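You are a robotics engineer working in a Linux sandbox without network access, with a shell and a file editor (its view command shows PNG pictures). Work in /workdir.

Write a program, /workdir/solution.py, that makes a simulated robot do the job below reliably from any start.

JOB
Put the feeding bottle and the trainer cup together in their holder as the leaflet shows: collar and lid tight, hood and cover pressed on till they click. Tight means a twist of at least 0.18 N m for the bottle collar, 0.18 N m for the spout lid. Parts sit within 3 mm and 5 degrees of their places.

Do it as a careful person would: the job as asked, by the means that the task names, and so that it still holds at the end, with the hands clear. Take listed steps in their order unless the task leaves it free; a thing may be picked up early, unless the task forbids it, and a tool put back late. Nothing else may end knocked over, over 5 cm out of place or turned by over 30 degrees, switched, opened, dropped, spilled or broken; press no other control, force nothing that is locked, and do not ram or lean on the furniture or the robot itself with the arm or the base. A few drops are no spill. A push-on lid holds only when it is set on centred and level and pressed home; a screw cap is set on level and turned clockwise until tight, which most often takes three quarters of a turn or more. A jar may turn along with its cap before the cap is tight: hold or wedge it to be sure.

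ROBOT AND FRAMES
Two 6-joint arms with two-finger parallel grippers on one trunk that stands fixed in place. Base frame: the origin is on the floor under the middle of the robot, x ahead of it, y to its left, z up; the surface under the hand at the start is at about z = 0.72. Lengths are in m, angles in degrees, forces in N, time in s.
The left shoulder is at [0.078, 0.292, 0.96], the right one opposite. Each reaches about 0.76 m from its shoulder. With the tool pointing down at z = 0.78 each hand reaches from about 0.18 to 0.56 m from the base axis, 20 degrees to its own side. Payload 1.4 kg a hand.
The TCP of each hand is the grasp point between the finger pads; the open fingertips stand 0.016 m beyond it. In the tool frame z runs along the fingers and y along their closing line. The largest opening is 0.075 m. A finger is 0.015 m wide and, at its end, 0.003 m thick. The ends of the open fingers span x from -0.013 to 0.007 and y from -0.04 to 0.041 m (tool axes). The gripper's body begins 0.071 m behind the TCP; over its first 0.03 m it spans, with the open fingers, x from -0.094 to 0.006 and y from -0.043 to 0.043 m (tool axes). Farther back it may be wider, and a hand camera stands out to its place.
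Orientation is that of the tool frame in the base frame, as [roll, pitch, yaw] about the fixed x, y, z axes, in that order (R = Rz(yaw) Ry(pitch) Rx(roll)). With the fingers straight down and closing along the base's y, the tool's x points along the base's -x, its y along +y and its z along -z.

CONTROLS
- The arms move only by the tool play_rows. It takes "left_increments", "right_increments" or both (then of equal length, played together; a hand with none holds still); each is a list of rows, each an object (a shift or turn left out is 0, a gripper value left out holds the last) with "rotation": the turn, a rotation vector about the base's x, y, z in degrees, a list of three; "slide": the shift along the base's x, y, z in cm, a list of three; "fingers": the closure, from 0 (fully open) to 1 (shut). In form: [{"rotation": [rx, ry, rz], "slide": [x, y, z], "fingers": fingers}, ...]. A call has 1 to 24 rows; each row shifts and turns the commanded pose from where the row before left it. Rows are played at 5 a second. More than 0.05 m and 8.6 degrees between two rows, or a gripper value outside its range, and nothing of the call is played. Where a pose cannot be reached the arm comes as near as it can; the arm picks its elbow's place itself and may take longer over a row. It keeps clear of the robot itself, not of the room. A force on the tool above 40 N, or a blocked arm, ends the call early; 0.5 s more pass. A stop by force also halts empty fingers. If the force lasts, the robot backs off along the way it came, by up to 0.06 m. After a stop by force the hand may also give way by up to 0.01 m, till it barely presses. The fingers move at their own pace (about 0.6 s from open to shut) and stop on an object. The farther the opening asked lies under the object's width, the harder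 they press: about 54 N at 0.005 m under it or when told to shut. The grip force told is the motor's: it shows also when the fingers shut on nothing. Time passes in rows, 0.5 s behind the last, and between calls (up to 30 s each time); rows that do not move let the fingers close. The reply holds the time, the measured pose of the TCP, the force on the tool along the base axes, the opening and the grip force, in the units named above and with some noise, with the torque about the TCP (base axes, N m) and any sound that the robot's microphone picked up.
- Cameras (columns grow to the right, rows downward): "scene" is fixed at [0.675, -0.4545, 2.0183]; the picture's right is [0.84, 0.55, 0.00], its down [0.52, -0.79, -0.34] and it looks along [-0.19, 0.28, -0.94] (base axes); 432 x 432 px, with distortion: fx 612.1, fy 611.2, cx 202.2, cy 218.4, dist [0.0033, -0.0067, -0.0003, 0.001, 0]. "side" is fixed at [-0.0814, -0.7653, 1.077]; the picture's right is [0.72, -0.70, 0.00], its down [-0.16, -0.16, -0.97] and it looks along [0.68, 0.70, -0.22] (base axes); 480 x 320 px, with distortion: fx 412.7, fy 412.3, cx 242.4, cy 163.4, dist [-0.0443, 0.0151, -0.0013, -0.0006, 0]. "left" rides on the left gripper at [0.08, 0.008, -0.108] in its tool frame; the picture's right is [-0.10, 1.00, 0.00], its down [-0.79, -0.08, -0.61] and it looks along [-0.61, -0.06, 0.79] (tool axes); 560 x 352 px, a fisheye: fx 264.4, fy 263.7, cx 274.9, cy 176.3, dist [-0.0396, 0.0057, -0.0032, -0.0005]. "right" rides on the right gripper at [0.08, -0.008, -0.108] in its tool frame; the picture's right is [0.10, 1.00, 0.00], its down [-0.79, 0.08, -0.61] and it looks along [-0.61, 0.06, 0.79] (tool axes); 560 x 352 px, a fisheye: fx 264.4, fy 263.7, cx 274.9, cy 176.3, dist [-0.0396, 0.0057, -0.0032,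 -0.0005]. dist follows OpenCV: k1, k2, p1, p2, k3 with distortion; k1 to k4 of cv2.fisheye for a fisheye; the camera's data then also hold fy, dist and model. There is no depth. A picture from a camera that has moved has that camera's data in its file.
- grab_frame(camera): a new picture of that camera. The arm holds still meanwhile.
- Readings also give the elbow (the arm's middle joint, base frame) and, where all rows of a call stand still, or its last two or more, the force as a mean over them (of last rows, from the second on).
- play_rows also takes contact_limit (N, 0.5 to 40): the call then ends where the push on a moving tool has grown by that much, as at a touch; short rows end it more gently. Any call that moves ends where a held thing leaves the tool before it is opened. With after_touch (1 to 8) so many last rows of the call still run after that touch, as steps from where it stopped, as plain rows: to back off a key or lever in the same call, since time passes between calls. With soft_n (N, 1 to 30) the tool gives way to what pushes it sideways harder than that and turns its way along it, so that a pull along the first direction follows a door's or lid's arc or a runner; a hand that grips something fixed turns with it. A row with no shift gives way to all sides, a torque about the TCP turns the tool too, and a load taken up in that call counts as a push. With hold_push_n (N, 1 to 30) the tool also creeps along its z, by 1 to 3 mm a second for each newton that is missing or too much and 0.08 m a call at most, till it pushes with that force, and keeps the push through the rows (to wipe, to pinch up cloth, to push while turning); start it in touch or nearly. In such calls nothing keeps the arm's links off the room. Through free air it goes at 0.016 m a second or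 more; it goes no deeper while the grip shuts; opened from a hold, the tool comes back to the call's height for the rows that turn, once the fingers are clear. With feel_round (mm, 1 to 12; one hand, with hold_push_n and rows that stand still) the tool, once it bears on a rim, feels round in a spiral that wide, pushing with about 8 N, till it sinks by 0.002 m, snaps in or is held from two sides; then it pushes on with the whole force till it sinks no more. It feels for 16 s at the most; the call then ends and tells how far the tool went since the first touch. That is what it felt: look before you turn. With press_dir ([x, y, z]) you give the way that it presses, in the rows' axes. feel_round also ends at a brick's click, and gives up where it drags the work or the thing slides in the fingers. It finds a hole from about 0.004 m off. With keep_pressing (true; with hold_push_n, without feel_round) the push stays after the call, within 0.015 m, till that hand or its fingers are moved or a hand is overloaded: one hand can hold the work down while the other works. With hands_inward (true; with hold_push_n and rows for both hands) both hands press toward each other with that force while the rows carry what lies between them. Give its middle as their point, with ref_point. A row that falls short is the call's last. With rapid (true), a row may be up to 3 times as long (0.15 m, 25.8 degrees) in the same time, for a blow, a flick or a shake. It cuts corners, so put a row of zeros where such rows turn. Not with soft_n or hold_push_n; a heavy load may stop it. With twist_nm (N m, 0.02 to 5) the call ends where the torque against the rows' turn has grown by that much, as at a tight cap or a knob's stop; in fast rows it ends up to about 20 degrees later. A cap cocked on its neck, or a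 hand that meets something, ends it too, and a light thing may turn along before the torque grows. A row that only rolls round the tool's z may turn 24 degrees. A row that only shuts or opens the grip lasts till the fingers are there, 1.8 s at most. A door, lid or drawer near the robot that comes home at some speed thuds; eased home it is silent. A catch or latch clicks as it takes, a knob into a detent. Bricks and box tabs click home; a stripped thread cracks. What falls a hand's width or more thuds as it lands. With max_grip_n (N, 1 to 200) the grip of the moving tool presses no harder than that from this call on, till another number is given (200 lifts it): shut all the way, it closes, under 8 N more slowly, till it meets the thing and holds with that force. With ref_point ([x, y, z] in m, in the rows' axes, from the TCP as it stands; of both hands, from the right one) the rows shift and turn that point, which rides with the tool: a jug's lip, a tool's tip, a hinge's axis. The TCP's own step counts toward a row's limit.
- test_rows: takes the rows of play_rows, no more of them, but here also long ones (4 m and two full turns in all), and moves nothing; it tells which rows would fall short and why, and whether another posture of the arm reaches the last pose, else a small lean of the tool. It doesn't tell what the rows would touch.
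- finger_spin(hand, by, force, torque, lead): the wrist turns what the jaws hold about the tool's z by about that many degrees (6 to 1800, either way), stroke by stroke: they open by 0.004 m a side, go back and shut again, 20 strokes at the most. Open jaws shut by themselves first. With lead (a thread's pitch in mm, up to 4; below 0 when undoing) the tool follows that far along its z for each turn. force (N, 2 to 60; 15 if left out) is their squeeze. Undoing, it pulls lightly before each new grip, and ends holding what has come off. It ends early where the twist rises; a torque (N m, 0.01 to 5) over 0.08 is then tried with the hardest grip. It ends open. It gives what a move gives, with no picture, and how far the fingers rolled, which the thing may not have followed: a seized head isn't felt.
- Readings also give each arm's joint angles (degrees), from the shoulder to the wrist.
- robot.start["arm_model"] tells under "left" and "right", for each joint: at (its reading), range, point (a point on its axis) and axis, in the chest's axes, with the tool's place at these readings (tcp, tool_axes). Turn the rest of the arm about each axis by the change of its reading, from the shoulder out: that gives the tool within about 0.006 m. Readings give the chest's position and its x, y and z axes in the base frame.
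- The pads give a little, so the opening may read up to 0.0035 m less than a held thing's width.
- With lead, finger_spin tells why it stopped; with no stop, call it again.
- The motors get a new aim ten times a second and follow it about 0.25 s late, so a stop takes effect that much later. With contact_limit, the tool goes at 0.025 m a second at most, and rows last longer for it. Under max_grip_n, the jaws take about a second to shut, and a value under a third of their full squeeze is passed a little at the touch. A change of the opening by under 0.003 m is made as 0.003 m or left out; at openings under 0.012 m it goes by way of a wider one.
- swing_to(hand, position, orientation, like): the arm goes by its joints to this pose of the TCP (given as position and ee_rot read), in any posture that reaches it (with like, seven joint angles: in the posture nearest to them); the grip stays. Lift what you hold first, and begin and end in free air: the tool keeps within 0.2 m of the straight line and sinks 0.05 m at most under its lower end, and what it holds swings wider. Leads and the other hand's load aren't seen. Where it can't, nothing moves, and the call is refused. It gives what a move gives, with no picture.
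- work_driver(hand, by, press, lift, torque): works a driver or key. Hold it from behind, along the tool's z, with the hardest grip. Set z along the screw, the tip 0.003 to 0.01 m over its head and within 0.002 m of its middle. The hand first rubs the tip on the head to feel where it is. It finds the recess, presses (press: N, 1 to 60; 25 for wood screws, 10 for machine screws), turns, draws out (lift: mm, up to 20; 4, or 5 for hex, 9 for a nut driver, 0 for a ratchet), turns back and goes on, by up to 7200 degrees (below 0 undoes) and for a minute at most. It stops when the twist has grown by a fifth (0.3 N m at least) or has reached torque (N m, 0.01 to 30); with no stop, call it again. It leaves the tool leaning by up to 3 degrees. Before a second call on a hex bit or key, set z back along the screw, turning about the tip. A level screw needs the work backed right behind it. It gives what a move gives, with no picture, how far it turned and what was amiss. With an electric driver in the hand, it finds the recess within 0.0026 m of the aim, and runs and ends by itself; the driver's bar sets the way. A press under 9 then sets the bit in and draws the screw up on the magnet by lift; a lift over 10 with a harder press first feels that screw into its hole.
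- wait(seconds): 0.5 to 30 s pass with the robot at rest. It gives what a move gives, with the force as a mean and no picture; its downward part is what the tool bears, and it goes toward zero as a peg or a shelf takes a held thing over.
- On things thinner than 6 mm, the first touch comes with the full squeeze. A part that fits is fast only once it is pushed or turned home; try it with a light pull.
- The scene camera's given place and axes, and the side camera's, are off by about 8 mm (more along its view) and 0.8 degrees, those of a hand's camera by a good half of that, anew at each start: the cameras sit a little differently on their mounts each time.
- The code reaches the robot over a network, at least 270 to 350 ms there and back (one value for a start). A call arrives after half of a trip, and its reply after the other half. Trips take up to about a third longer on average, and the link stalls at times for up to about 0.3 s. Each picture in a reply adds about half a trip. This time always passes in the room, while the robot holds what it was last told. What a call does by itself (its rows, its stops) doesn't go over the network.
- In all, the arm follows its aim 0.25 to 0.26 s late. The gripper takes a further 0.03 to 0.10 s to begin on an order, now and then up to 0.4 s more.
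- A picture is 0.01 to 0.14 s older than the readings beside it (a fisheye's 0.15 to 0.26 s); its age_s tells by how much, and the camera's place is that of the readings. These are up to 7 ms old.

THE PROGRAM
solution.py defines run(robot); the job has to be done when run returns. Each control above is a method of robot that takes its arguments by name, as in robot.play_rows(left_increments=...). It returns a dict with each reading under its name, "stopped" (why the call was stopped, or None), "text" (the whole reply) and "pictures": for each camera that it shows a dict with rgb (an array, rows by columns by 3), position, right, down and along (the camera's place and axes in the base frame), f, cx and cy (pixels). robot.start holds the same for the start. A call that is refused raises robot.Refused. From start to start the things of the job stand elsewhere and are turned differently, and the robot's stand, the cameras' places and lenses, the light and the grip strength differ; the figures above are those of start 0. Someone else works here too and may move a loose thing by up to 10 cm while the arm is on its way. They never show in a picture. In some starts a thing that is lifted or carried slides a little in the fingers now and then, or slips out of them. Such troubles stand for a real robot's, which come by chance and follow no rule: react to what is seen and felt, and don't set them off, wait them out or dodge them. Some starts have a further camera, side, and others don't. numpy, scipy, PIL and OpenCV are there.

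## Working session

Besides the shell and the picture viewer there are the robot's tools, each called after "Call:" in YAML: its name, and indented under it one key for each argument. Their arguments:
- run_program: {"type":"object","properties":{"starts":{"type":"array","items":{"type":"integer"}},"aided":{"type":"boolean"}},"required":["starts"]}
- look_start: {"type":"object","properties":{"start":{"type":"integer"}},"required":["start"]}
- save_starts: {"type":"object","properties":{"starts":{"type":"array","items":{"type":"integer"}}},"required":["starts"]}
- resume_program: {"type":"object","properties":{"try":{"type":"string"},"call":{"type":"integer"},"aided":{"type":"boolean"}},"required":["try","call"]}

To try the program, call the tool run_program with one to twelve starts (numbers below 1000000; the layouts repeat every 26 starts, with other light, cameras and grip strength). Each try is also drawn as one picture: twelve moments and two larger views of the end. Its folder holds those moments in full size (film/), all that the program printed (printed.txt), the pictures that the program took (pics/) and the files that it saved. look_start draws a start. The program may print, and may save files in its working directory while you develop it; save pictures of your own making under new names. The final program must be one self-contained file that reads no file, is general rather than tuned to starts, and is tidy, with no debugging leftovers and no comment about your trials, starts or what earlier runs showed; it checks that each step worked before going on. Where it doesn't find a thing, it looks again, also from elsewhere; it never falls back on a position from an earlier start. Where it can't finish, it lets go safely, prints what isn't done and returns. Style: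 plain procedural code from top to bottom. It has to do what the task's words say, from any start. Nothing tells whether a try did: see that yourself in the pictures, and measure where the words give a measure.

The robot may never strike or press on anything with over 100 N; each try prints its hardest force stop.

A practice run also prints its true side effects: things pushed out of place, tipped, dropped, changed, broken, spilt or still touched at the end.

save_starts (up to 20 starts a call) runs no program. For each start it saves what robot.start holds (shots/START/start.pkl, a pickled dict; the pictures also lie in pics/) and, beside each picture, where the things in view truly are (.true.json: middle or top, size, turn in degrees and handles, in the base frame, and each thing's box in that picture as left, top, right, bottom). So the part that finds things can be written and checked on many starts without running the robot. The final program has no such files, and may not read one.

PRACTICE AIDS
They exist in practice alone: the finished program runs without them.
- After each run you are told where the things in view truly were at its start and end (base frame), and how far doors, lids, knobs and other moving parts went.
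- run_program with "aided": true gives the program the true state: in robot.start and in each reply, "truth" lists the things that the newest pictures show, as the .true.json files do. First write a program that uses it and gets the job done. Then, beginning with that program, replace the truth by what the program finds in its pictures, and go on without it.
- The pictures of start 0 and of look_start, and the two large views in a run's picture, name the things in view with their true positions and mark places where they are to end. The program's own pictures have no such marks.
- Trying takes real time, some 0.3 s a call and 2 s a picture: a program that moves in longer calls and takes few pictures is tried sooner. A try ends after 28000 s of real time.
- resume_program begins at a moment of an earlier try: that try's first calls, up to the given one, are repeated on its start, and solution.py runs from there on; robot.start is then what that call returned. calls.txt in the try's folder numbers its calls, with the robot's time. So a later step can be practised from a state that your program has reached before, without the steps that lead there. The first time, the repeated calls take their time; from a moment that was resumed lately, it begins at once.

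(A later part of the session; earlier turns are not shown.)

```bash
cd /workdir && ls && ls runs | tail -20 && wc -l src/* && cat build.py && cat chk.py
```

```text
base.py
build.py
bundle.py
cam0.py
chk.py
dev.py
devlib.py
dr.sh
ed.py
ffit.py
kfit.py
kin.py
mont.py
off.py
pics
pics.py
pics2.py
probe1.py
probe2.py
runs
s1.py
s10.py
s11.py
s12.py
s2.py
s3.py
s4.py
s5.py
s6.py
s7.py
s8.py
s9.py
shapes0.py
shots
show.py
solution.py
src
start0
summ.py
sysid.py
sysid2.py
t1.py
t10.py
t11.py
t12.py
t13.py
t14.py
t15.py
t16.py
t17.py
t18.py
t19.py
t2.py
t20.py
t21.py
t22.py
t23.py
t24.py
t25.py
t26.py
t27.py
t28.py
t29.py
t3.py
t30.py
t4.py
t40.py
t41.py
t42.py
t43.py
t44.py
t45.py
t46.py
t47.py
t5.py
t6.py
t7.py
t8.py
t9.py
t_col.py
t_dbg.py
t_find.py
t_log.py
tmp
trace.txt
x1.py
x10.py
x11.py
x12.py
x2.py
x3.py
x4.py
x5.py
x6.py
x7.py
x8.py
x9.py
034_start32
034_start33
035_start1066
035_start1067
035_start1069
035_start1071
035_start1072
035_start1073
035_start1078
035_start1080
035_start1082
035_start1085
035_start1088
035_start1090
036_start0
036_start14
036_start19
036_start6
037_start1063
038_start1063
  199 src/a_geom.py
   81 src/b_shapes.py
  113 src/c_edges.py
  549 src/d_belief.py
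  241 src/e_motion.py
  646 src/f_job.py
 1829 total
"""build.py            -> final solution
   build.py dev [script.py] [run n] -> dev build; with run n: state after call n of that run"""
import sys, glob, pickle, base64
src = ''.join(open(f).read() for f in sorted(glob.glob('/workdir/src/[a-z]_*.py')))
a = sys.argv[1:]
if a:
    a = a[1:]; script = ''
    if a and a[0].endswith('.py'): script = open(a[0]).read(); a = a[1:]
    state, n = None, 0
    if a:
        n = int(a[1]); state = base64.b64encode(pickle.load(open(f'/workdir/runs/{a[0]}/log.pkl', 'rb'))['states'][n]).decode()
    src += f"\nSTATE = {state!r}\nSTATE_N = {n}\nTRACE = {open('/workdir/trace.txt').read().split()}\n" + open('/workdir/dev.py').read() + '\n' + script
else:
    src = ''.join(l for l in src.splitlines(True) if not l.rstrip().endswith('# dev'))
open('/workdir/solution.py', 'w').write(src)
import ast, re, builtins, symtable
src=open('/workdir/solution.py').read(); tree=ast.parse(src)
top=set()
for n in tree.body:
    if isinstance(n,(ast.FunctionDef,ast.ClassDef)): top.add(n.name)
    elif isinstance(n,ast.Assign): top|={x.id for t in n.targets for x in ast.walk(t) if isinstance(x,ast.Name)}
    elif isinstance(n,(ast.Import,ast.ImportFrom)): top|={(a.asname or a.name) for a in n.names}
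loads={x.id for x in ast.walk(tree) if isinstance(x,ast.Name) and isinstance(x.ctx,ast.Load)}
print('unused top:', sorted(top-loads))
for f in tree.body:
    if isinstance(f,ast.FunctionDef):
        st={x.id for x in ast.walk(f) if isinstance(x,ast.Name) and isinstance(x.ctx,ast.Store)}|{a.arg for x in ast.walk(f) if isinstance(x,ast.arguments) for a in x.args+([x.vararg] if x.vararg else [])+([x.kwarg] if x.kwarg else [])}|{x.name for x in ast.walk(f) if isinstance(x,(ast.FunctionDef,ast.ExceptHandler)) and x is not f and x.name}
        ld={x.id for x in ast.walk(f) if isinstance(x,ast.Name) and isinstance(x.ctx,ast.Load)}
        if st-ld-{'_'}: print(f.name,'unused', st-ld-{'_'})
        if ld-st-top-set(dir(builtins)): print(f.name,'UNDEFINED', ld-st-top-set(dir(builtins)))
        if st&top: print(f.name,'shadows', st&top)
print(len(src.splitlines()),'lines; longest', max(map(len,src.splitlines())))
for i,l in enumerate(src.splitlines(),1):
    if 'print(' in l or re.search(r'\bopen\(|truth',l): print(i,l.strip()[:140])
```

```bash
cd /workdir && ls runs/038_start1063 runs/038_start1063/film | head -60 && wc runs/038_start1063/printed.txt && tail -120 runs/038_start1063/printed.txt | cut -c1-260
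```

```text
runs/038_start1063:
calls.txt
film
film.png
log.pkl
pics
printed.txt
solution.py

runs/038_start1063/film:
00_626s.png
01_661s.png
02_737s.png
03_776s.png
04_843s.png
05_937s.png
06_1030s.png
07_1144s.png
08_1268s.png
09_1293s.png
10_1436s.png
11_1560s.png
  534  9756 57662 runs/038_start1063/printed.txt
  #696 t1297 r 15x cmd[ 63.1 248.1  -2.7] rot[ -4.6  11.7 -41.2] mv[ 61.8 247.7  -6.1] F[-2.9 -2.7 -1.6] Tz0.04 op74.9 g0   
 #697 fit r cup true[  0. -53.   5.] yaw-106.0 tilt0 err[-0.8  0.3 -0. ] lean0.1 | BAD ['bottle', 'collar', 'hood']
 #697 fit r cup true[  0. -53.   5.] yaw-106.0 tilt0 err[-0.7  0.2 -0. ] lean0.1 | BAD ['bottle', 'collar', 'hood']
  #698 t1304 r 6x cmd[ 30.2 -61.9   7.2] rot[ 1.  -3.9 25.7] mv[ 31.7 -58.6   3.8] F[3.3 1.2 1.3] Tz-0.06 op74.9 g0   
 #699 fit r cup true[  0. -53.   5.] yaw-106.0 tilt0 err[-0.4  0.2 -0. ] lean0.1 | BAD ['bottle', 'collar', 'hood']
 #699 fit r cup true[  0. -53.   5.] yaw-106.0 tilt0 err[-0.3  0.2 -0. ] lean0.1 | BAD ['bottle', 'collar', 'hood']
  #700 t1312 r 9x cmd[ -92.3 -188.     3.6] rot[ 2.1 -9.5 16.1] mv[ -93.  -189.6    8.2] F[ 0.   1.4 -0.6] Tz-0.07 op74.9 g0   
  #701 t1313 r 1x cmd[-1.4  0.6 -9.4] rot[-0.1  2.1 -0.4] mv[-0.4  1.1 -6.1] F[-2.4 -0.5  0.3] Tz0.05 op74.9 g0   
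  #702 t1317 l 15x cmd[  73.9 -247.3  -13.6] rot[ 4.2  5.7 42.2] mv[  70.4 -248.    -9.6] F[-2.   1.2 -0.7] Tz-0.03 op74.9 g0   
 #703 fit l cup true[  0. -53.   5.] yaw-106.0 tilt0 err[-0.3  0.1 -0. ] lean0.1 | BAD ['bottle', 'collar', 'hood']
 #703 fit l ring true[ -4.  -38.   47.5] yaw-163.0 tilt75 err[ 0.6 -0.4  0.6] lean76.1 | cup true[  0. -53.   5.] yaw-106.0 tilt0 err[-0.3  0.1 -0. ] lean0.1 | BAD ['bottle', 'collar', 'hood']
== #703 examine ring
  #704 t1326 l 15x cmd[-78.6 246.9   7.9] rot[ -4.9  -5.  -42. ] mv[-73.9 249.    5.3] F[ 2.1 -0.4  0.4] Tz0.06 op74.9 g0   
  #705 t1330 r 15x cmd[ 99.6 335.5   9.4] rot[ -1.6   5.9 -33.8] mv[ 98.8 335.8   8.8] F[-4.4 -4.4 -2.2] Tz0.06 op74.9 g0   
 #706 fit r cup true[  0. -53.   5.] yaw-106.0 tilt0 err[-0.3  0.2  0. ] lean0.1 | BAD ['bottle', 'collar', 'hood']
NOTE examine ring []
  #707 t1338 r 11x cmd[  8.3 -16.6 -71.4] rot[ 3.2 -3.4 60.4] mv[  8.6 -15.8 -70.7] F[-1.2 -0.2  0.1] Tz-0.05 op74.9 g0   
  #708 t1339 r 1x cmd[ 1.9 -1.  -2.3] rot[ 0.1 -1.7 -0.3] mv[  0.2  -1.3 -10.1] F[1.4 0.9 0.1] Tz-0.03 op74.9 g0   
 #709 fit r cup true[  0. -53.   5.] yaw-106.0 tilt0 err[-0.2  0.2  0. ] lean0.1 | BAD ['bottle', 'collar', 'hood']
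NOTE examine ring []
  #710 t1345 r 1x cmd[ 1.1  1.1 23.4] rot[ 0.8 -0.5  0.3] mv[ 0.6 -0.2 16.8] F[ 1.4  0.4 -1.6] Tz-0.05 op74.9 g0   
  #711 t1349 r 15x cmd[-111.5 -318.1   51.3] rot[  0.1  -1.6 -26.4] mv[-105.1 -317.3   63. ] F[ 3.1 -0.3  2.6] Tz-0.05 op74.9 g0   
  #712 t1350 r 1x cmd[ 1.9 -0.7 -7.9] rot[0.3 0.8 0.3] mv[-0.7 -0.8 -4.5] F[ 0.7 -0.2  1.1] Tz-0.03 op74.9 g0   
  #713 t1352 l 9x cmd[ 107.5 -184.3   -8.3] rot[ 4.3  4.6 17.3] mv[ 103.4 -185.6   -6.6] F[-1.   1.   0.2] Tz-0.04 op74.9 g0   
 #714 fit l cup true[  0. -53.   5.] yaw-106.0 tilt0 err[-0.2  0.2  0. ] lean0.1 | BAD ['bottle', 'collar', 'hood']
 #714 fit l ring true[ -4.  -38.   47.5] yaw-163.0 tilt75 err[-8.7 15.  19.5] lean160.3 | cup true[  0. -53.   5.] yaw-106.0 tilt0 err[-0.2  0.2  0. ] lean0.1 | BAD ['bottle', 'collar', 'hood']
== #714 examine ring
  #715 t1360 l 9x cmd[-107.1  183.1    8.5] rot[ -4.5  -5.  -17.3] mv[-99.3 183.9   8.2] F[2.  0.1 0.3] Tz0.05 op74.9 g0   
  #716 t1364 r 15x cmd[ 98.1 331.9   5.2] rot[ -2.    6.9 -34.8] mv[ 95.2 329.9   5. ] F[-4.5 -4.6 -2.2] Tz0.07 op74.9 g0   
 #717 fit r cup true[  0. -53.   5.] yaw-106.0 tilt0 err[-0.2  0.2  0. ] lean0.1 | BAD ['bottle', 'collar', 'hood']
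NOTE examine ring []
  #718 t1371 r 11x cmd[  8.8 -16.  -70.4] rot[ 3.3 -3.  60.6] mv[ 11.4 -12.6 -66.6] F[-3.1 -2.2 -0.1] Tz-0.04 op74.9 g0   
  #719 t1372 r 1x cmd[ -0.3  -0.6 -12.4] rot[ 0.4 -0.1 -0.8] mv[ -0.5  -0.2 -12.8] F[1.6 0.5 0.9] Tz0.02 op74.9 g0   
 #720 fit r cup true[  0. -53.   5.] yaw-106.0 tilt0 err[-0.1  0.2  0. ] lean0.1 | BAD ['bottle', 'collar', 'hood']
NOTE examine ring []
  #721 t1379 r 1x cmd[ 3.   2.1 30.9] rot[ 1.  -1.8  0.6] mv[-0.9 -1.1 10.3] F[-1.6  0.1 -1.9] Tz0.00 op74.9 g0   
  #722 t1382 r 12x cmd[-56.2   3.5  55.4] rot[ -5.4   9.8 -67.5] mv[-52.4   2.5  62.1] F[-2.6 -1.6 -2.2] Tz0.05 op74.9 g0   
  #723 t1383 r 1x cmd[-3.4  1.9 -4.8] rot[0.4 0.7 0.3] mv[-0.5  2.1 -0.9] F[-0.3  0.2 -0.3] Tz0.03 op74.9 g0   
 #724 fit r cup true[  0. -53.   5.] yaw-106.0 tilt0 err[-0.1  0.2  0.1] lean0.1 | BAD ['bottle', 'collar', 'hood']
 #724 fit r ring true[ -4.  -38.   47.5] yaw-163.0 tilt75 err[-3.  -1.1  8.1] lean76.3 | cup true[  0. -53.   5.] yaw-106.0 tilt0 err[-0.1  0.2  0.1] lean0.1 | BAD ['bottle', 'collar', 'hood']
== #724 examine ring
  #725 t1391 r 3x cmd[48.1 13.1 -6.8] rot[-0.6 -5.7  8. ] mv[39.7 15.9 -0.4] F[-4.9 -4.3 -2.7] Tz-0.01 op74.9 g0   
 #726 fit r cup true[  0. -53.   5.] yaw-106.0 tilt0 err[-0.1  0.2  0.1] lean0.1 | BAD ['bottle', 'collar', 'hood']
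NOTE examine ring []
  #727 t1398 r 11x cmd[  5.  -18.6 -62. ] rot[ 2.6 -2.4 59.8] mv[ 10.9 -16.7 -59.9] F[-0.4  1.1 -0.5] Tz-0.04 op74.9 g0   
 #728 fit r cup true[  0. -53.   5.] yaw-106.0 tilt0 err[-0.1  0.2  0.1] lean0.1 | BAD ['bottle', 'collar', 'hood']
NOTE examine ring []
  #729 t1407 r 11x cmd[  17.  -244.4   66.3] rot[ -4.    1.  -18.2] mv[  19.7 -244.1   56.6] F[5.  0.7 1.1] Tz-0.04 op74.9 g0   
 #730 fit r cup true[  0. -53.   5.] yaw-106.0 tilt0 err[-0.1  0.2  0.1] lean0.1 | 
 #730 fit r ring true[ -4.  -38.   47.5] yaw-163.0 tilt75 err[-6.5  6.9 -4.3] lean69.7 | cup true[  0. -53.   5.] yaw-106.0 tilt0 err[-0.1  0.2  0.1] lean0.1 | 
== #730 examine ring
  #731 t1415 r 13x cmd[-39.2 239.  -80.7] rot[  0.9  -0.2 -43.2] mv[-41.1 235.8 -70.6] F[-1.4 -1.7 -0.1] Tz0.06 op74.9 g0   
 #732 fit r cup true[  0. -53.   5.] yaw-106.0 tilt0 err[-0.1  0.2  0.1] lean0.1 | BAD ['bottle', 'collar', 'hood']
NOTE examine ring []
  #733 t1422 r 1x cmd[ 1.7  1.2 30.1] rot[ 1.2 -1.4  0.8] mv[-3.  -2.2 11.2] F[ 1.1  0.2 -2.1] Tz-0.03 op74.9 g0   
  #734 t1423 r 1x cmd[4.6 2.  2.8] rot[ 0.9 -0.9 -0.2] mv[5.4 4.6 9.6] F[-2.  -1.7 -1.8] Tz-0.04 op74.9 g0   
  #735 t1424 r 1x cmd[ -8.6  -7.5 -20.4] rot[-2.3  3.1 -0.2] mv[-2.  -2.2 -3.5] F[-1.3 -2.2  0.3] Tz0.04 op74.9 g0   
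  #736 t1428 r 11x cmd[12.3 -9.6  5.2] rot[ 3.1 -4.1 59.8] mv[  7.3 -13.6  -4.1] F[-3.7 -1.2 -1.5] Tz-0.04 op74.9 g0   
  #737 t1429 r 1x cmd[ -0.8  -1.4 -17.5] rot[ 0.1  0.1 -0.2] mv[  1.8  -0.4 -10.5] F[1.7 2.7 1.5] Tz-0.01 op74.9 g0   
 #738 fit r cup true[  0. -53.   5.] yaw-106.0 tilt0 err[-0.1  0.2  0.1] lean0.1 | BAD ['bottle', 'collar']
NOTE examine ring []
  #739 t1436 r 1x cmd[ 3.5  1.8 30.6] rot[ 1.  -1.9  0.2] mv[-0.3 -1.9 15.1] F[4.1 2.9 1.3] Tz0.01 op74.9 g0   
  #740 t1439 r 13x cmd[-102.6 -160.7   46.2] rot[ -4.8   9.4 -67.4] mv[ -98.5 -155.2   53.3] F[2.9 1.3 0.9] Tz0.04 op74.9 g0   
 #741 fit r cup true[  0. -53.   5.] yaw-106.0 tilt0 err[-0.1  0.2  0.1] lean0.2 | BAD ['bottle', 'collar', 'hood']
 #741 fit r cup true[  0. -53.   5.] yaw-106.0 tilt0 err[-0.   0.1  0.1] lean0.2 | BAD ['bottle', 'collar', 'hood']
  #742 t1447 r 13x cmd[   5.1 -138.1    6.7] rot[  2.1 -11.9  41.9] mv[   5.  -141.     7.1] F[ 3.3 -1.   1.9] Tz-0.05 op74.9 g0   
  #743 t1451 l 16x cmd[  63.9 -314.6   -9.3] rot[ 6.1  5.4 41.8] mv[  62.5 -316.6   -9.9] F[-3.1  3.3 -1.7] Tz-0.08 op74.9 g0   
  #744 t1452 l 1x cmd[ 0.3 -0.4 11.1] rot[-0.9 -1.3  0.1] mv[ 0.5 -0.2  2. ] F[ 0.   0.8 -0.6] Tz-0.04 op74.9 g0   
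 #745 fit l cup true[  0. -53.   5.] yaw-106.0 tilt0 err[-0.1  0.1  0.1] lean0.2 | BAD ['bottle', 'collar', 'hood']
 #745 fit l ring true[ -4.  -38.   47.5] yaw-163.0 tilt75 err[ 0.1 -0.2  1.2] lean76.0 | cup true[  0. -53.   5.] yaw-106.0 tilt0 err[-0.1  0.1  0.1] lean0.2 | BAD ['bottle', 'collar', 'hood']
== #745 examine ring
  #746 t1462 l 16x cmd[-62.5 316.5   2.8] rot[ -4.3  -5.1 -42.1] mv[-62.2 317.4  14.1] F[2.1 0.3 0.9] Tz-0.01 op74.9 g0   
  #747 t1463 l 1x cmd[ -1.    0.1 -11.2] rot[0.1 2.2 0.6] mv[-2.1 -1.  -9. ] F[-2.1  0.1 -0.2] Tz-0.07 op74.9 g0   
  #748 t1467 r 15x cmd[102.9 335.9   1.4] rot[ -1.4   7.3 -34.1] mv[102.4 334.7   4.5] F[-5.9 -4.9 -2.7] Tz0.05 op74.9 g0   
 #749 fit r cup true[  0. -53.   5.] yaw-106.0 tilt0 err[-0.1  0.1  0.1] lean0.2 | BAD ['bottle', 'collar', 'hood']
NOTE examine ring []
  #750 t1474 r 11x cmd[  8.1 -15.7 -71.3] rot[ 3.1 -3.4 60.4] mv[  9.1 -12.9 -68.5] F[3.2 2.5 1.5] Tz-0.11 op74.9 g0   
  #751 t1475 r 1x cmd[1.4 0.5 3.6] rot[ 0.5 -2.  -0.1] mv[-1.1  0.2 -9.2] F[5.5 3.8 0.5] Tz0.02 op74.9 g0   
 #752 fit r cup true[  0. -53.   5.] yaw-106.0 tilt0 err[-0.   0.1  0.1] lean0.2 | BAD ['bottle', 'collar', 'hood']
NOTE examine ring []
  #753 t1482 r 1x cmd[ 1.6  1.5 17. ] rot[ 0.5 -0.   0.3] mv[ 1.5 -0.5 12.7] F[-3.  -0.2 -0.5] Tz-0.04 op74.9 g0   
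  #754 t1486 r 15x cmd[-113.6 -320.9   52.5] rot[  0.1  -1.5 -26.5] mv[-110.8 -321.8   64.8] F[ 3.2 -0.2  1.3] Tz-0.04 op74.9 g0   
  #755 t1487 r 1x cmd[ 2.9 -1.2 -9.6] rot[-0.2  1.5 -0.4] mv[ 2.3 -0.2 -6.2] F[0.8 0.2 2.4] Tz0.02 op74.9 g0   
  #756 t1489 l 7x cmd[129.5 -71.5  -1.2] rot[ 5.   4.  -8.3] mv[127.6 -70.2  -0.9] F[-5.3  1.2 -2.5] Tz-0.02 op74.9 g0   
 #757 fit l cup true[  0. -53.   5.] yaw-106.0 tilt0 err[-0.   0.2  0.1] lean0.2 | 
 #757 fit l ring true[ -4.  -38.   47.5] yaw-163.0 tilt75 err[-12.7  -8.1   5.6] lean77.6 | cup true[  0. -53.   5.] yaw-106.0 tilt0 err[-0.   0.2  0.1] lean0.2 | 
== #757 examine ring
  #758 t1495 l 6x cmd[-127.    69.8    6.8] rot[-5.1 -6.1  7.6] mv[-124.9   66.5    4.8] F[2.8 0.5 1. ] Tz0.04 op74.9 g0   
  #759 t1499 r 14x cmd[ 81.3 299.3 -85.2] rot[ -0.9   5.6 -36.4] mv[ 78.9 296.7 -85.4] F[-2.5 -3.  -0.6] Tz0.06 op74.9 g0   
 #760 fit r cup true[  0. -53.   5.] yaw-106.0 tilt0 err[-0.   0.2  0.1] lean0.2 | BAD ['bottle', 'collar', 'hood']
NOTE examine ring []
  #761 t1506 r 2x cmd[-0.8 -2.5 38.3] rot[ 0.4 -0.4  0.6] mv[ 0.1  0.2 24.3] F[ 0.1  0.4 -1.1] Tz-0.03 op74.9 g0   
  #762 t1509 r 11x cmd[  5.6 -15.6  -2.4] rot[ 2.1 -4.9 59.9] mv[  7.3 -14.1   4.6] F[1.2 1.4 0. ] Tz-0.06 op74.9 g0   
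  #763 t1511 r 2x cmd[ -1.3  -1.8 -39.6] rot[-0.9  1.6 -0.1] mv[ -0.3  -2.1 -26.7] F[-1.3  0.3  1.2] Tz-0.03 op74.9 g0   
 #764 fit r cup true[  0. -53.   5.] yaw-106.0 tilt0 err[-0.   0.2  0.1] lean0.2 | BAD ['bottle']
NOTE examine ring []
  #765 t1517 r 2x cmd[ 3.1  1.3 41.9] rot[ 1.2 -1.7  0.2] mv[-2.4 -0.8 24.5] F[-2.7 -0.8 -2.8] Tz-0.03 op74.9 g0   
  #766 t1520 r 13x cmd[ -90.1 -280.    53.5] rot[ -0.3  -1.8 -23.8] mv[ -81.9 -279.6   62.9] F[ 2.  -1.2  0.6] Tz0.03 op74.9 g0   
  #767 t1524 l 12x cmd[   1.2 -131.4  -10.9] rot[ 5.3  7.  42.2] mv[   2.7 -129.5   -7. ] F[-0.4  1.8  0.2] Tz-0.08 op74.9 g0   
 #768 fit l cup true[  0. -53.   5.] yaw-106.0 tilt0 err[-0.   0.2  0.1] lean0.2 | BAD ['bottle', 'collar', 'hood']
 #768 fit l ring true[ -4.  -38.   47.5] yaw-163.0 tilt75 err[-13.9  12.6  15.2] lean136.3 | cup true[  0. -53.   5.] yaw-106.0 tilt0 err[-0.   0.2  0.1] lean0.2 | BAD ['bottle', 'collar', 'hood']
== #768 examine ring
  #769 t1532 l 12x cmd[ -0.9 132.3  16.8] rot[ -4.4  -7.9 -42.1] mv[ -1.1 130.6  10.3] F[-0.3 -0.8 -1.1] Tz0.07 op74.9 g0   
  #770 t1533 l 1x cmd[ -2.3   2.6 -13. ] rot[-0.   2.5  0.1] mv[-0.3  1.9 -6.8] F[-1.4 -0.8  0.5] Tz-0.01 op74.9 g0   
  #771 t1537 r 15x cmd[101.9 332.3  -1.4] rot[ -1.7   7.4 -34.7] mv[ 95.6 334.7  -2.6] F[-5.7 -4.7 -2.6] Tz0.05 op74.9 g0   
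  #772 t1538 r 1x cmd[ 1.9 -2.8  0.8] rot[-0.3  0.   0.3] mv[ 1.4 -1.4  1.1] F[-1.6 -0.8 -0.3] Tz0.00 op74.9 g0   
  #773 t1539 r 1x cmd[ 0.3 -0.3  1. ] rot[ 0. -0.  0.] mv[ 0.4 -0.8  2.2] F[-5.3 -3.4 -2.3] Tz-0.03 op74.9 g0   
 #774 fit r cup true[  0. -53.   5.] yaw-106.0 tilt0 err[-0.   0.1  0.1] lean0.2 | BAD ['bottle', 'collar', 'hood']
NOTE examine ring []
  #775 t1547 r 11x cmd[  7.9 -15.8 -68.5] rot[ 3.5 -3.3 60.2] mv[ 11.5 -17.3 -66.7] F[2.4 2.  1.3] Tz-0.06 op74.9 g0   
  #776 t1548 r 1x cmd[-1.2  3.3 -2.4] rot[ 0.6 -1.4 -0.5] mv[-1.1  1.5 -9.9] F[4.8 3.2 0.4] Tz0.04 op74.9 g0   
 #777 fit r cup true[  0. -53.   5.] yaw-106.0 tilt0 err[-0.   0.2  0.1] lean0.2 | BAD ['bottle', 'collar', 'hood']
NOTE examine ring []
The ring is not to be found.
FIT ring False
  #778 t1554 r 1x cmd[ 1.8  0.5 22.4] rot[ 0.5 -0.5  0.8] mv[-1.7 -0.7 14.1] F[-0.5 -0.7 -1.8] Tz0.01 op74.9 g0   
  #779 t1558 r 14x cmd[-113.7 -316.2   51.9] rot[  0.   -1.8 -25.8] mv[-105.3 -313.4   66.4] F[3.1 1.2 2. ] Tz-0.05 op74.9 g0   
  #780 t1559 r 1x cmd[ 3.4 -1.3 -4.7] rot[ 0.1 -0.1  0.2] mv[-0.3 -1.5 -2.4] F[1.2 0.2 2. ] Tz-0.03 op74.9 g0   
  #781 t1560 r 1x cmd[-0.8  0.3 -5.6] rot[0.4 1.1 0. ] mv[-1.4  0.2 -6.4] F[-0.6  0.2 -0.1] Tz0.01 op74.9 g0   
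                                                                                                                                                                                                                                                                    
```

```bash
cd /workdir && cat src/a_geom.py src/b_shapes.py
```

```text
"""Puts the feeding bottle and the trainer cup together in their holder, in the leaflet's order.

Models of the parts are matched to the edges in the hand cameras' pictures. That tells where each part is, how it sits in
the fingers and how far each hand is from its readings. One hand carries a part to its seat while the other one watches.
Collar and lid are turned till the twist shows them tight; hood and cover are pressed till they click.
"""
from contextlib import suppress
from itertools import product

import numpy as np
import cv2
from numpy.linalg import inv as inverse
from scipy.ndimage import gaussian_filter1d, maximum_filter
from scipy.spatial import ConvexHull
from scipy.spatial.transform import Rotation

UP = np.array([0.0, 0.0, 1.0])


# ---------------------------------------------------------------- poses (4 x 4 matrices)

def unit(v):
    return v / (np.linalg.norm(v, axis=-1, keepdims=True) + 1e-12)


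def turn(vector):
    return Rotation.from_rotvec(vector).as_matrix()


def pose(position=(0, 0, 0), rotation=np.eye(3)):
    T = np.eye(4)
    T[:3, :3], T[:3, 3] = rotation, position
    return T


def apply(T, points):
    return np.asarray(points) @ T[:3, :3].T + T[:3, 3]


def nudged(T, step):
    """T shifted by step[:3] and turned about its own origin by the rotation vector step[3:]."""
    return pose(T[:3, 3] + step[:3], turn(step[3:]) @ T[:3, :3])


def step_between(A, B):
    """The step that nudges A onto B."""
    return np.r_[B[:3, 3] - A[:3, 3], Rotation.from_matrix(B[:3, :3] @ A[:3, :3].T).as_rotvec()]


def raised(T, height):
    return pose(T[:3, 3] + height * UP, T[:3, :3])


def level_distance(A, B):
    return np.linalg.norm(A[:2, 3] - B[:2, 3])


def yaw_turn(degrees):
    return turn(np.radians(degrees) * UP)


def lean_of(T):
    return np.degrees(np.arccos(np.clip(T[2, 2], -1, 1)))


def yaw_of(T):
    return np.degrees(np.arctan2(T[1, 0], T[0, 0]))


def wrapped(degrees, period=360):
    return (degrees + period / 2) % period - period / 2


# ---------------------------------------------------------------- cameras

def camera_pose(pic):
    u, _, v = np.linalg.svd(np.c_[pic["right"], pic["down"], pic["along"]])
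    return pose(pic["position"], u @ v)


def project(pic, X):
    """Pixels of points given in the camera's frame."""
    k, x, y, z = pic["dist"], X[..., 0], X[..., 1], X[..., 2]
    if pic["model"] == "fisheye":
        r = np.hypot(x, y) + 1e-12
        angle = np.minimum(np.arctan2(r, z), 1.6)
        a2 = angle * angle
        scale = angle * (1 + a2 * (k[0] + a2 * (k[1] + a2 * (k[2] + a2 * k[3])))) / r
        x, y = x * scale, y * scale
    else:
        x, y = x / np.maximum(z, 1e-3), y / np.maximum(z, 1e-3)
        r2 = np.minimum(x * x + y * y, 1.0)
        scale = 1 + r2 * (k[0] + r2 * (k[1] + r2 * k[4]))
        x, y = (x * scale + 2 * k[2] * x * y + k[3] * (r2 + 2 * x * x),
                y * scale + 2 * k[3] * x * y + k[2] * (r2 + 2 * y * y))
    return np.stack([pic["cx"] + pic["f"] * x, pic["cy"] + pic["fy"] * y], -1)


def in_picture(pic, uv, margin=3):
    height, width = pic["rgb"].shape[:2]
    inside = (uv[..., 0] > margin) & (uv[..., 0] < width - 1 - margin) & (uv[..., 1] > margin) & (uv[..., 1] < height - 1 - margin)
    if pic["model"] == "fisheye":
        inside &= np.hypot(uv[..., 0] - pic["cx"], uv[..., 1] - pic["cy"]) < 0.475 * width - margin
    return inside


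def pixels_at(image, uv):
    """Bilinear samples of a float32 image at pixel positions of any shape."""
    flat = uv.reshape(-1, 2).astype(np.float32)
    padded = np.vstack([flat, np.zeros((-len(flat) % 512 or 512, 2), np.float32)]).reshape(-1, 512, 2)
    values = cv2.remap(image, padded, None, cv2.INTER_LINEAR, borderMode=cv2.BORDER_REPLICATE)
    return values.reshape((-1,) + image.shape[2:])[:len(flat)].reshape(uv.shape[:-1] + image.shape[2:])


# ---------------------------------------------------------------- solids, their outlines and their shadows

def turned(profile, colour, at=(0, 0, 0), axis=(0, 0, 1), creases=(), outlined=True):
    """A solid of revolution. The profile (radius, height in mm) runs up the outside and down the inside."""
    axis = unit(np.array(axis, float))
    across = unit(np.cross([0.6, 0.8, 0], axis))
    frame = pose(np.array(at) / 1000, np.c_[across, np.cross(axis, across), axis])
    return dict(profile=np.array(profile) / 1000, frame=frame, colour=colour, creases=creases, outlined=outlined)


def rod(a, b, radius, colour):
    along = np.subtract(b, a)
    return turned([(radius, 0), (radius, np.linalg.norm(along))], colour, a, along)


def block(corners, colour, outlined=True):
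    """A convex solid, given by its corners in mm."""
    corners = np.array(corners, float) / 1000
    hull = ConvexHull(corners)
    edges = [(*np.delete(face, k), i, j) for i, face in enumerate(hull.simplices) for k, j in enumerate(hull.neighbors[i])
             if i < j and hull.equations[i, :3] @ hull.equations[j, :3] < 0.9999]
    return dict(corners=corners, planes=hull.equations, edges=edges, frame=np.eye(4), colour=colour, outlined=outlined)


def box(xs, ys, zs, colour, outlined=True):
    return block([(x, y, z) for x in xs for y in ys for z in zs], colour, outlined)


def outline(solid, eye, spacing):
    """Points where a solid may show an edge to the eye, as rows: point, tangent, outward direction, is a crease."""
    rows = [np.zeros((0, 10))]

    def add(points, tangent, outward, crease):
        n = len(points)
        rows.append(np.c_[points, np.broadcast_to(tangent, (n, 3)), np.broadcast_to(outward, (n, 3)), np.broadcast_to(crease, n)])

    def add_line(a, b, outward):
        n = int(np.linalg.norm(b - a) / spacing + 0.5)
        s = (np.arange(n) + 0.5) / max(n, 1)
        add(a + s[:, None] * (b - a), unit(b - a), outward, 0)

    if "corners" in solid:
        facing = solid["planes"] @ np.r_[eye, 1] > 0
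        for a, b, i, j in solid["edges"]:
            if facing[i] != facing[j]:
                add_line(solid["corners"][a], solid["corners"][b], unit(solid["planes"][i, :3] + solid["planes"][j, :3]))
        return np.vstack(rows)
    r, z = solid["profile"].T
    nr, nz = unit(np.c_[np.diff(z), -np.diff(r)]).T
    away, bearing = np.hypot(*eye[:2]) + 1e-9, np.arctan2(eye[1], eye[0])
    for i in range(len(nr)):
        grazing = (r[i] - nz[i] * (eye[2] - z[i]) / nr[i]) / away if nr[i] > 0.1 else 2
        for a in bearing + np.array([-1, 1]) * np.arccos(grazing) if abs(grazing) < 1 else ():
            c, s = np.cos(a), np.sin(a)
            add_line(np.array([r[i] * c, r[i] * s, z[i]]), np.array([r[i + 1] * c, r[i + 1] * s, z[i + 1]]), [nr[i] * c, nr[i] * s, nz[i]])
    for i in range(1, len(nr)):
        n = int(2 * np.pi * r[i] / spacing) + 1
        a = bearing + 2 * np.pi * np.arange(n) / n
        c, s = np.cos(a), np.sin(a)
        below, above = (nr[j] * (away * np.cos(a - bearing) - r[i]) + nz[j] * (eye[2] - z[i]) > 0 for j in (i - 1, i))
        convex = nr[i - 1] * nz[i] - nz[i - 1] * nr[i] > 0
        keep = (below != above) & convex | below & above & (i in solid["creases"])
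        c, s, mr, mz = c[keep], s[keep], nr[i - 1] + nr[i], nz[i - 1] + nz[i]
        add(np.c_[r[i] * c, r[i] * s, z[i] + 0 * c], np.c_[-s, c, 0 * c], unit(np.c_[mr * c, mr * s, mz + 0 * c]), (below & above)[keep])
    return np.vstack(rows)


def ray_hits(solid, eye, rays):
    """How far each ray from the eye goes before it meets the solid (inf where it misses)."""
    with np.errstate(all="ignore"):
        if "corners" in solid:
            slope = rays @ solid["planes"][:, :3].T
            t = -(solid["planes"] @ np.r_[eye, 1]) / slope
            near, far = np.where(slope < 0, t, 0).max(1), np.where(slope > 0, t, np.inf).min(1)
            return np.where(near < far, near, np.inf)
        r, z = solid["profile"].T
        rise = np.where(abs(np.diff(z)) < 1e-5, 1e-5, np.diff(z))
        k = np.diff(r) / rise
        at_eye, growth = r[:-1] + k * (eye[2] - z[:-1]), rays[:, 2:] * k
        a = (rays[:, :2] ** 2).sum(1, keepdims=True) - growth ** 2
        b = rays[:, :2] @ eye[:2, None] - at_eye * growth
        root = np.sqrt(b * b - a * (eye[:2] @ eye[:2] - at_eye ** 2))
        t = np.stack([(-b - root) / a, (-b + root) / a])
        part = (eye[2] + t * rays[:, 2:] - z[:-1]) / rise
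        return np.where((t > 0) & (part >= 0) & (part <= 1), t, np.inf).min((0, 2))


# ---------------------------------------------------------------- the things of the job (mm, origin in the middle of the foot)

WHITE, GREY, DARK, BACKDROP = (1.0, 1.0, 1.0), (0.7, 0.7, 0.7), (0.33, 0.33, 0.33), (0.88, 0.88, 0.88)
GREEN, PINK, PURPLE = (0.3, 0.62, 0.17), (0.95, 0.47, 0.66), (0.66, 0.45, 0.85)
SKY, BLUE, AMBER, ORANGE = (0.36, 0.56, 0.8), (0.12, 0.38, 0.76), (0.8, 0.52, 0.17), (1.0, 0.52, 0.14)
HANDLE = [(35.4, -0.3), (49, -3.1), (55, -14.1), (53.9, -27.9), (46, -41)]

SHAPES = {
    "tray": [box((-106.5, 106.5), (-276, 276), (-5, -0.05), DARK, False),
             turned([(9, 0), (9, 34.7), (0, 34.7)], DARK, (72, 30, 0)),
             turned([(15.7, 0), (15.7, 50), (23.1, 51), (23.1, 59.4), (0, 59.4)], DARK, (40, -228, 0)),
             *[rod((s * 106.5, -268, 2.1), (s * 106.5, 268, 2.1), 4.4, DARK) for s in (-1, 1)],
             *[rod((-98, s * 276.1, 2.1), (98, s * 276.1, 2.1), 4.4, DARK) for s in (-1, 1)]],
    "holder": [box((-36.7, 36.7), (-90, 90), (3.6, 4.3), WHITE),
               turned([(31.1, 4), (31.1, 22.2), (28.4, 22.2), (28.4, 4)], WHITE, (0, 52, 0)),
               turned([(33.2, 4), (33.2, 22.2), (30.5, 22.2), (30.5, 4)], WHITE, (0, -52, 0)),
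               turned([(0, 5), (24, 5), (24, 5.1), (0, 5.1)], GREEN, (0, -52, 0))],
    "bottle": [turned([(0, 0.8), (25, 0.8), (25.9, 4.8), (25.9, 103), (22.2, 107.2), (18.2, 113.5), (18.2, 128), (15.3, 128), (15.3, 113)], GREY)],
    "vent": [turned([(0, 0), (4, 0), (4, 66.5), (13.5, 72.5), (14.6, 78.5), (17.8, 78.5), (17.8, 80.6), (8.3, 80.6), (8.3, 90.5), (0, 90.5)], BLUE)],
    "teat": [turned([(0, 0.5), (17.8, 0.5), (17.8, 2.8), (13.5, 2.8), (13.5, 13.5), (11.8, 18.2), (6.6, 25.9), (5.7, 31.9), (5.6, 38.3),
                     (4.7, 41), (0, 41)], AMBER)],
    "collar": [turned([(0, 0.3), (24.5, 0.3), (24.5, 18.4), (19.6, 18.4), (19.6, 22.7), (18, 24), (14.1, 24), (14.1, 16), (19, 16), (19, 0.3)],
                      GREY, creases=(2, 6))],
    "hood": [turned([(0, 0.5), (23.8, 0.5), (23.6, 13.1), (21.6, 26.2), (19.9, 37.6), (15.9, 45), (0, 45)], SKY)],
    "cup": [turned([(0, 1.5), (27, 1.5), (27.9, 4.8), (27.9, 67.7), (25.3, 68.9), (22.2, 68.9), (22.2, 90), (19.5, 90), (19.5, 3), (0, 3)],
                   GREEN, creases=(7,))],
    "ring": [turned([(23.4, 2), (23.4, 0.3), (28.3, 0.3), (28.3, 4.6), (23.4, 4.6), (23.4, 2)], ORANGE),
             *[box((s * 27, s * 37), (-5.6, 5.6), (0.3, 4.6), ORANGE) for s in (-1, 1)],
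             *[rod((s * a[0], 0, a[1]), (s * b[0], 0, b[1]), 4.8, ORANGE) for s in (-1, 1) for a, b in zip(HANDLE, HANDLE[1:])]],
    "lid": [turned([(0, 1), (28, 1), (28, 22.2), (23.2, 22.2), (23.2, 26.5), (14.4, 30.1), (0, 30.1)], PINK, creases=(2, 4)),
            turned([(12, 30), (7.5, 49), (0, 49)], WHITE, outlined=False)],
    "cover": [turned([(0, 0.6), (27.3, 0.6), (27.3, 12.7), (24.7, 21.6), (21.5, 29.7), (18.9, 34.2), (0, 34.2)], PURPLE)],
}
PARTS = ["bottle", "vent", "teat", "collar", "hood", "cup", "ring", "lid", "cover"]
HANDS = ["left", "right"]
TABLE, TRAY_TOP = 0.72, 0.725
HOLDER_ON_TRAY = (-0.03, 0, 0)
RING_POST, RING_POST_LIFT = (0.04, -0.228, 0), 0.011     # on its post the ring is this much higher than on its handles
LEANS = dict(bottle=(0, 6, 90, 180), vent=(0, 80), teat=(0, 108), collar=(0, 90, 180), hood=(0, 98, 180), cup=(0, 6, 90, 180), ring=(0, 63),
             lid=(0, 90, 127), cover=(0, 100, 180))      # the angles at which each part can come to rest
SOFT = dict(teat=0.0267, hood=0.0463, cover=0.0533)      # the opening of the fingers under which these parts are squashed
LEAFLET = np.array([(0.13 + 0.39 * z, y, z) for z in np.arange(0, 0.28, 0.02) for y in np.arange(-0.46, 0.46, 0.02)])

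# Sections through a finger, in the tool's frame: z, x of its far and near edge, y of its inner and outer face.
FINGER = [(16, 0.5, 5, 0, 2.5), (10.4, -7.6, 6.3, 0, 3.1), (-14, -29.3, 7.2, 0.7, 6.9), (-44, -56, 7.7, 2.5, 18.5), (-71, -80, 8, 0, 24)]
PADS = np.array([0.0, 0.0, 0.008])
PALM = [box((-94, 8), (-50, 50), (-105, -68), DARK, False), box((-10, 8), (-45, 45), (-70, -50), DARK, False)]
WRIST = [box((-85, -5), (-40, 40), (-260, -100), DARK, False), box((-10, 100), (-24, 24), (-130, -90), DARK, False)]


def gripper_solids(opening):
    solids = []
    for side in (-1, 1):
        sections = [[(x, side * (500 * opening + y), z) for x in (far, near) for y in (inner, outer)] for z, far, near, inner, outer in FINGER]
        solids += [block(sections[0] + sections[1] + sections[2], DARK), block(sections[2] + sections[3], DARK),
                   block(sections[3] + sections[4], DARK, False)]
    return solids + PALM


def surface_points(solids, pace=0.012):
    points = []
    for solid in solids:
        if "corners" in solid:
            for a, b in (solid["corners"][list(edge[:2])] for edge in solid["edges"]):
                points.append(np.linspace(a, b, int(np.linalg.norm(b - a) / pace) + 2))
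            continue
        for a, b in zip(solid["profile"], solid["profile"][1:]):
            for r, z in np.linspace(a, b, int(np.linalg.norm(b - a) / 0.008) + 2):
                angles = np.linspace(0, 2 * np.pi, int(r * 900) + 1, endpoint=False)
                points.append(apply(solid["frame"], np.c_[r * np.cos(angles), r * np.sin(angles), z + 0 * angles]))
    return np.vstack(points)


SURFACE = {name: surface_points(solids, 0.003 if name == "ring" else 0.012) for name, solids in SHAPES.items()}
TRAY_RELIEF = surface_points(SHAPES["tray"][1:])


def height_of(name):
    return SURFACE[name][:, 2].max()
```

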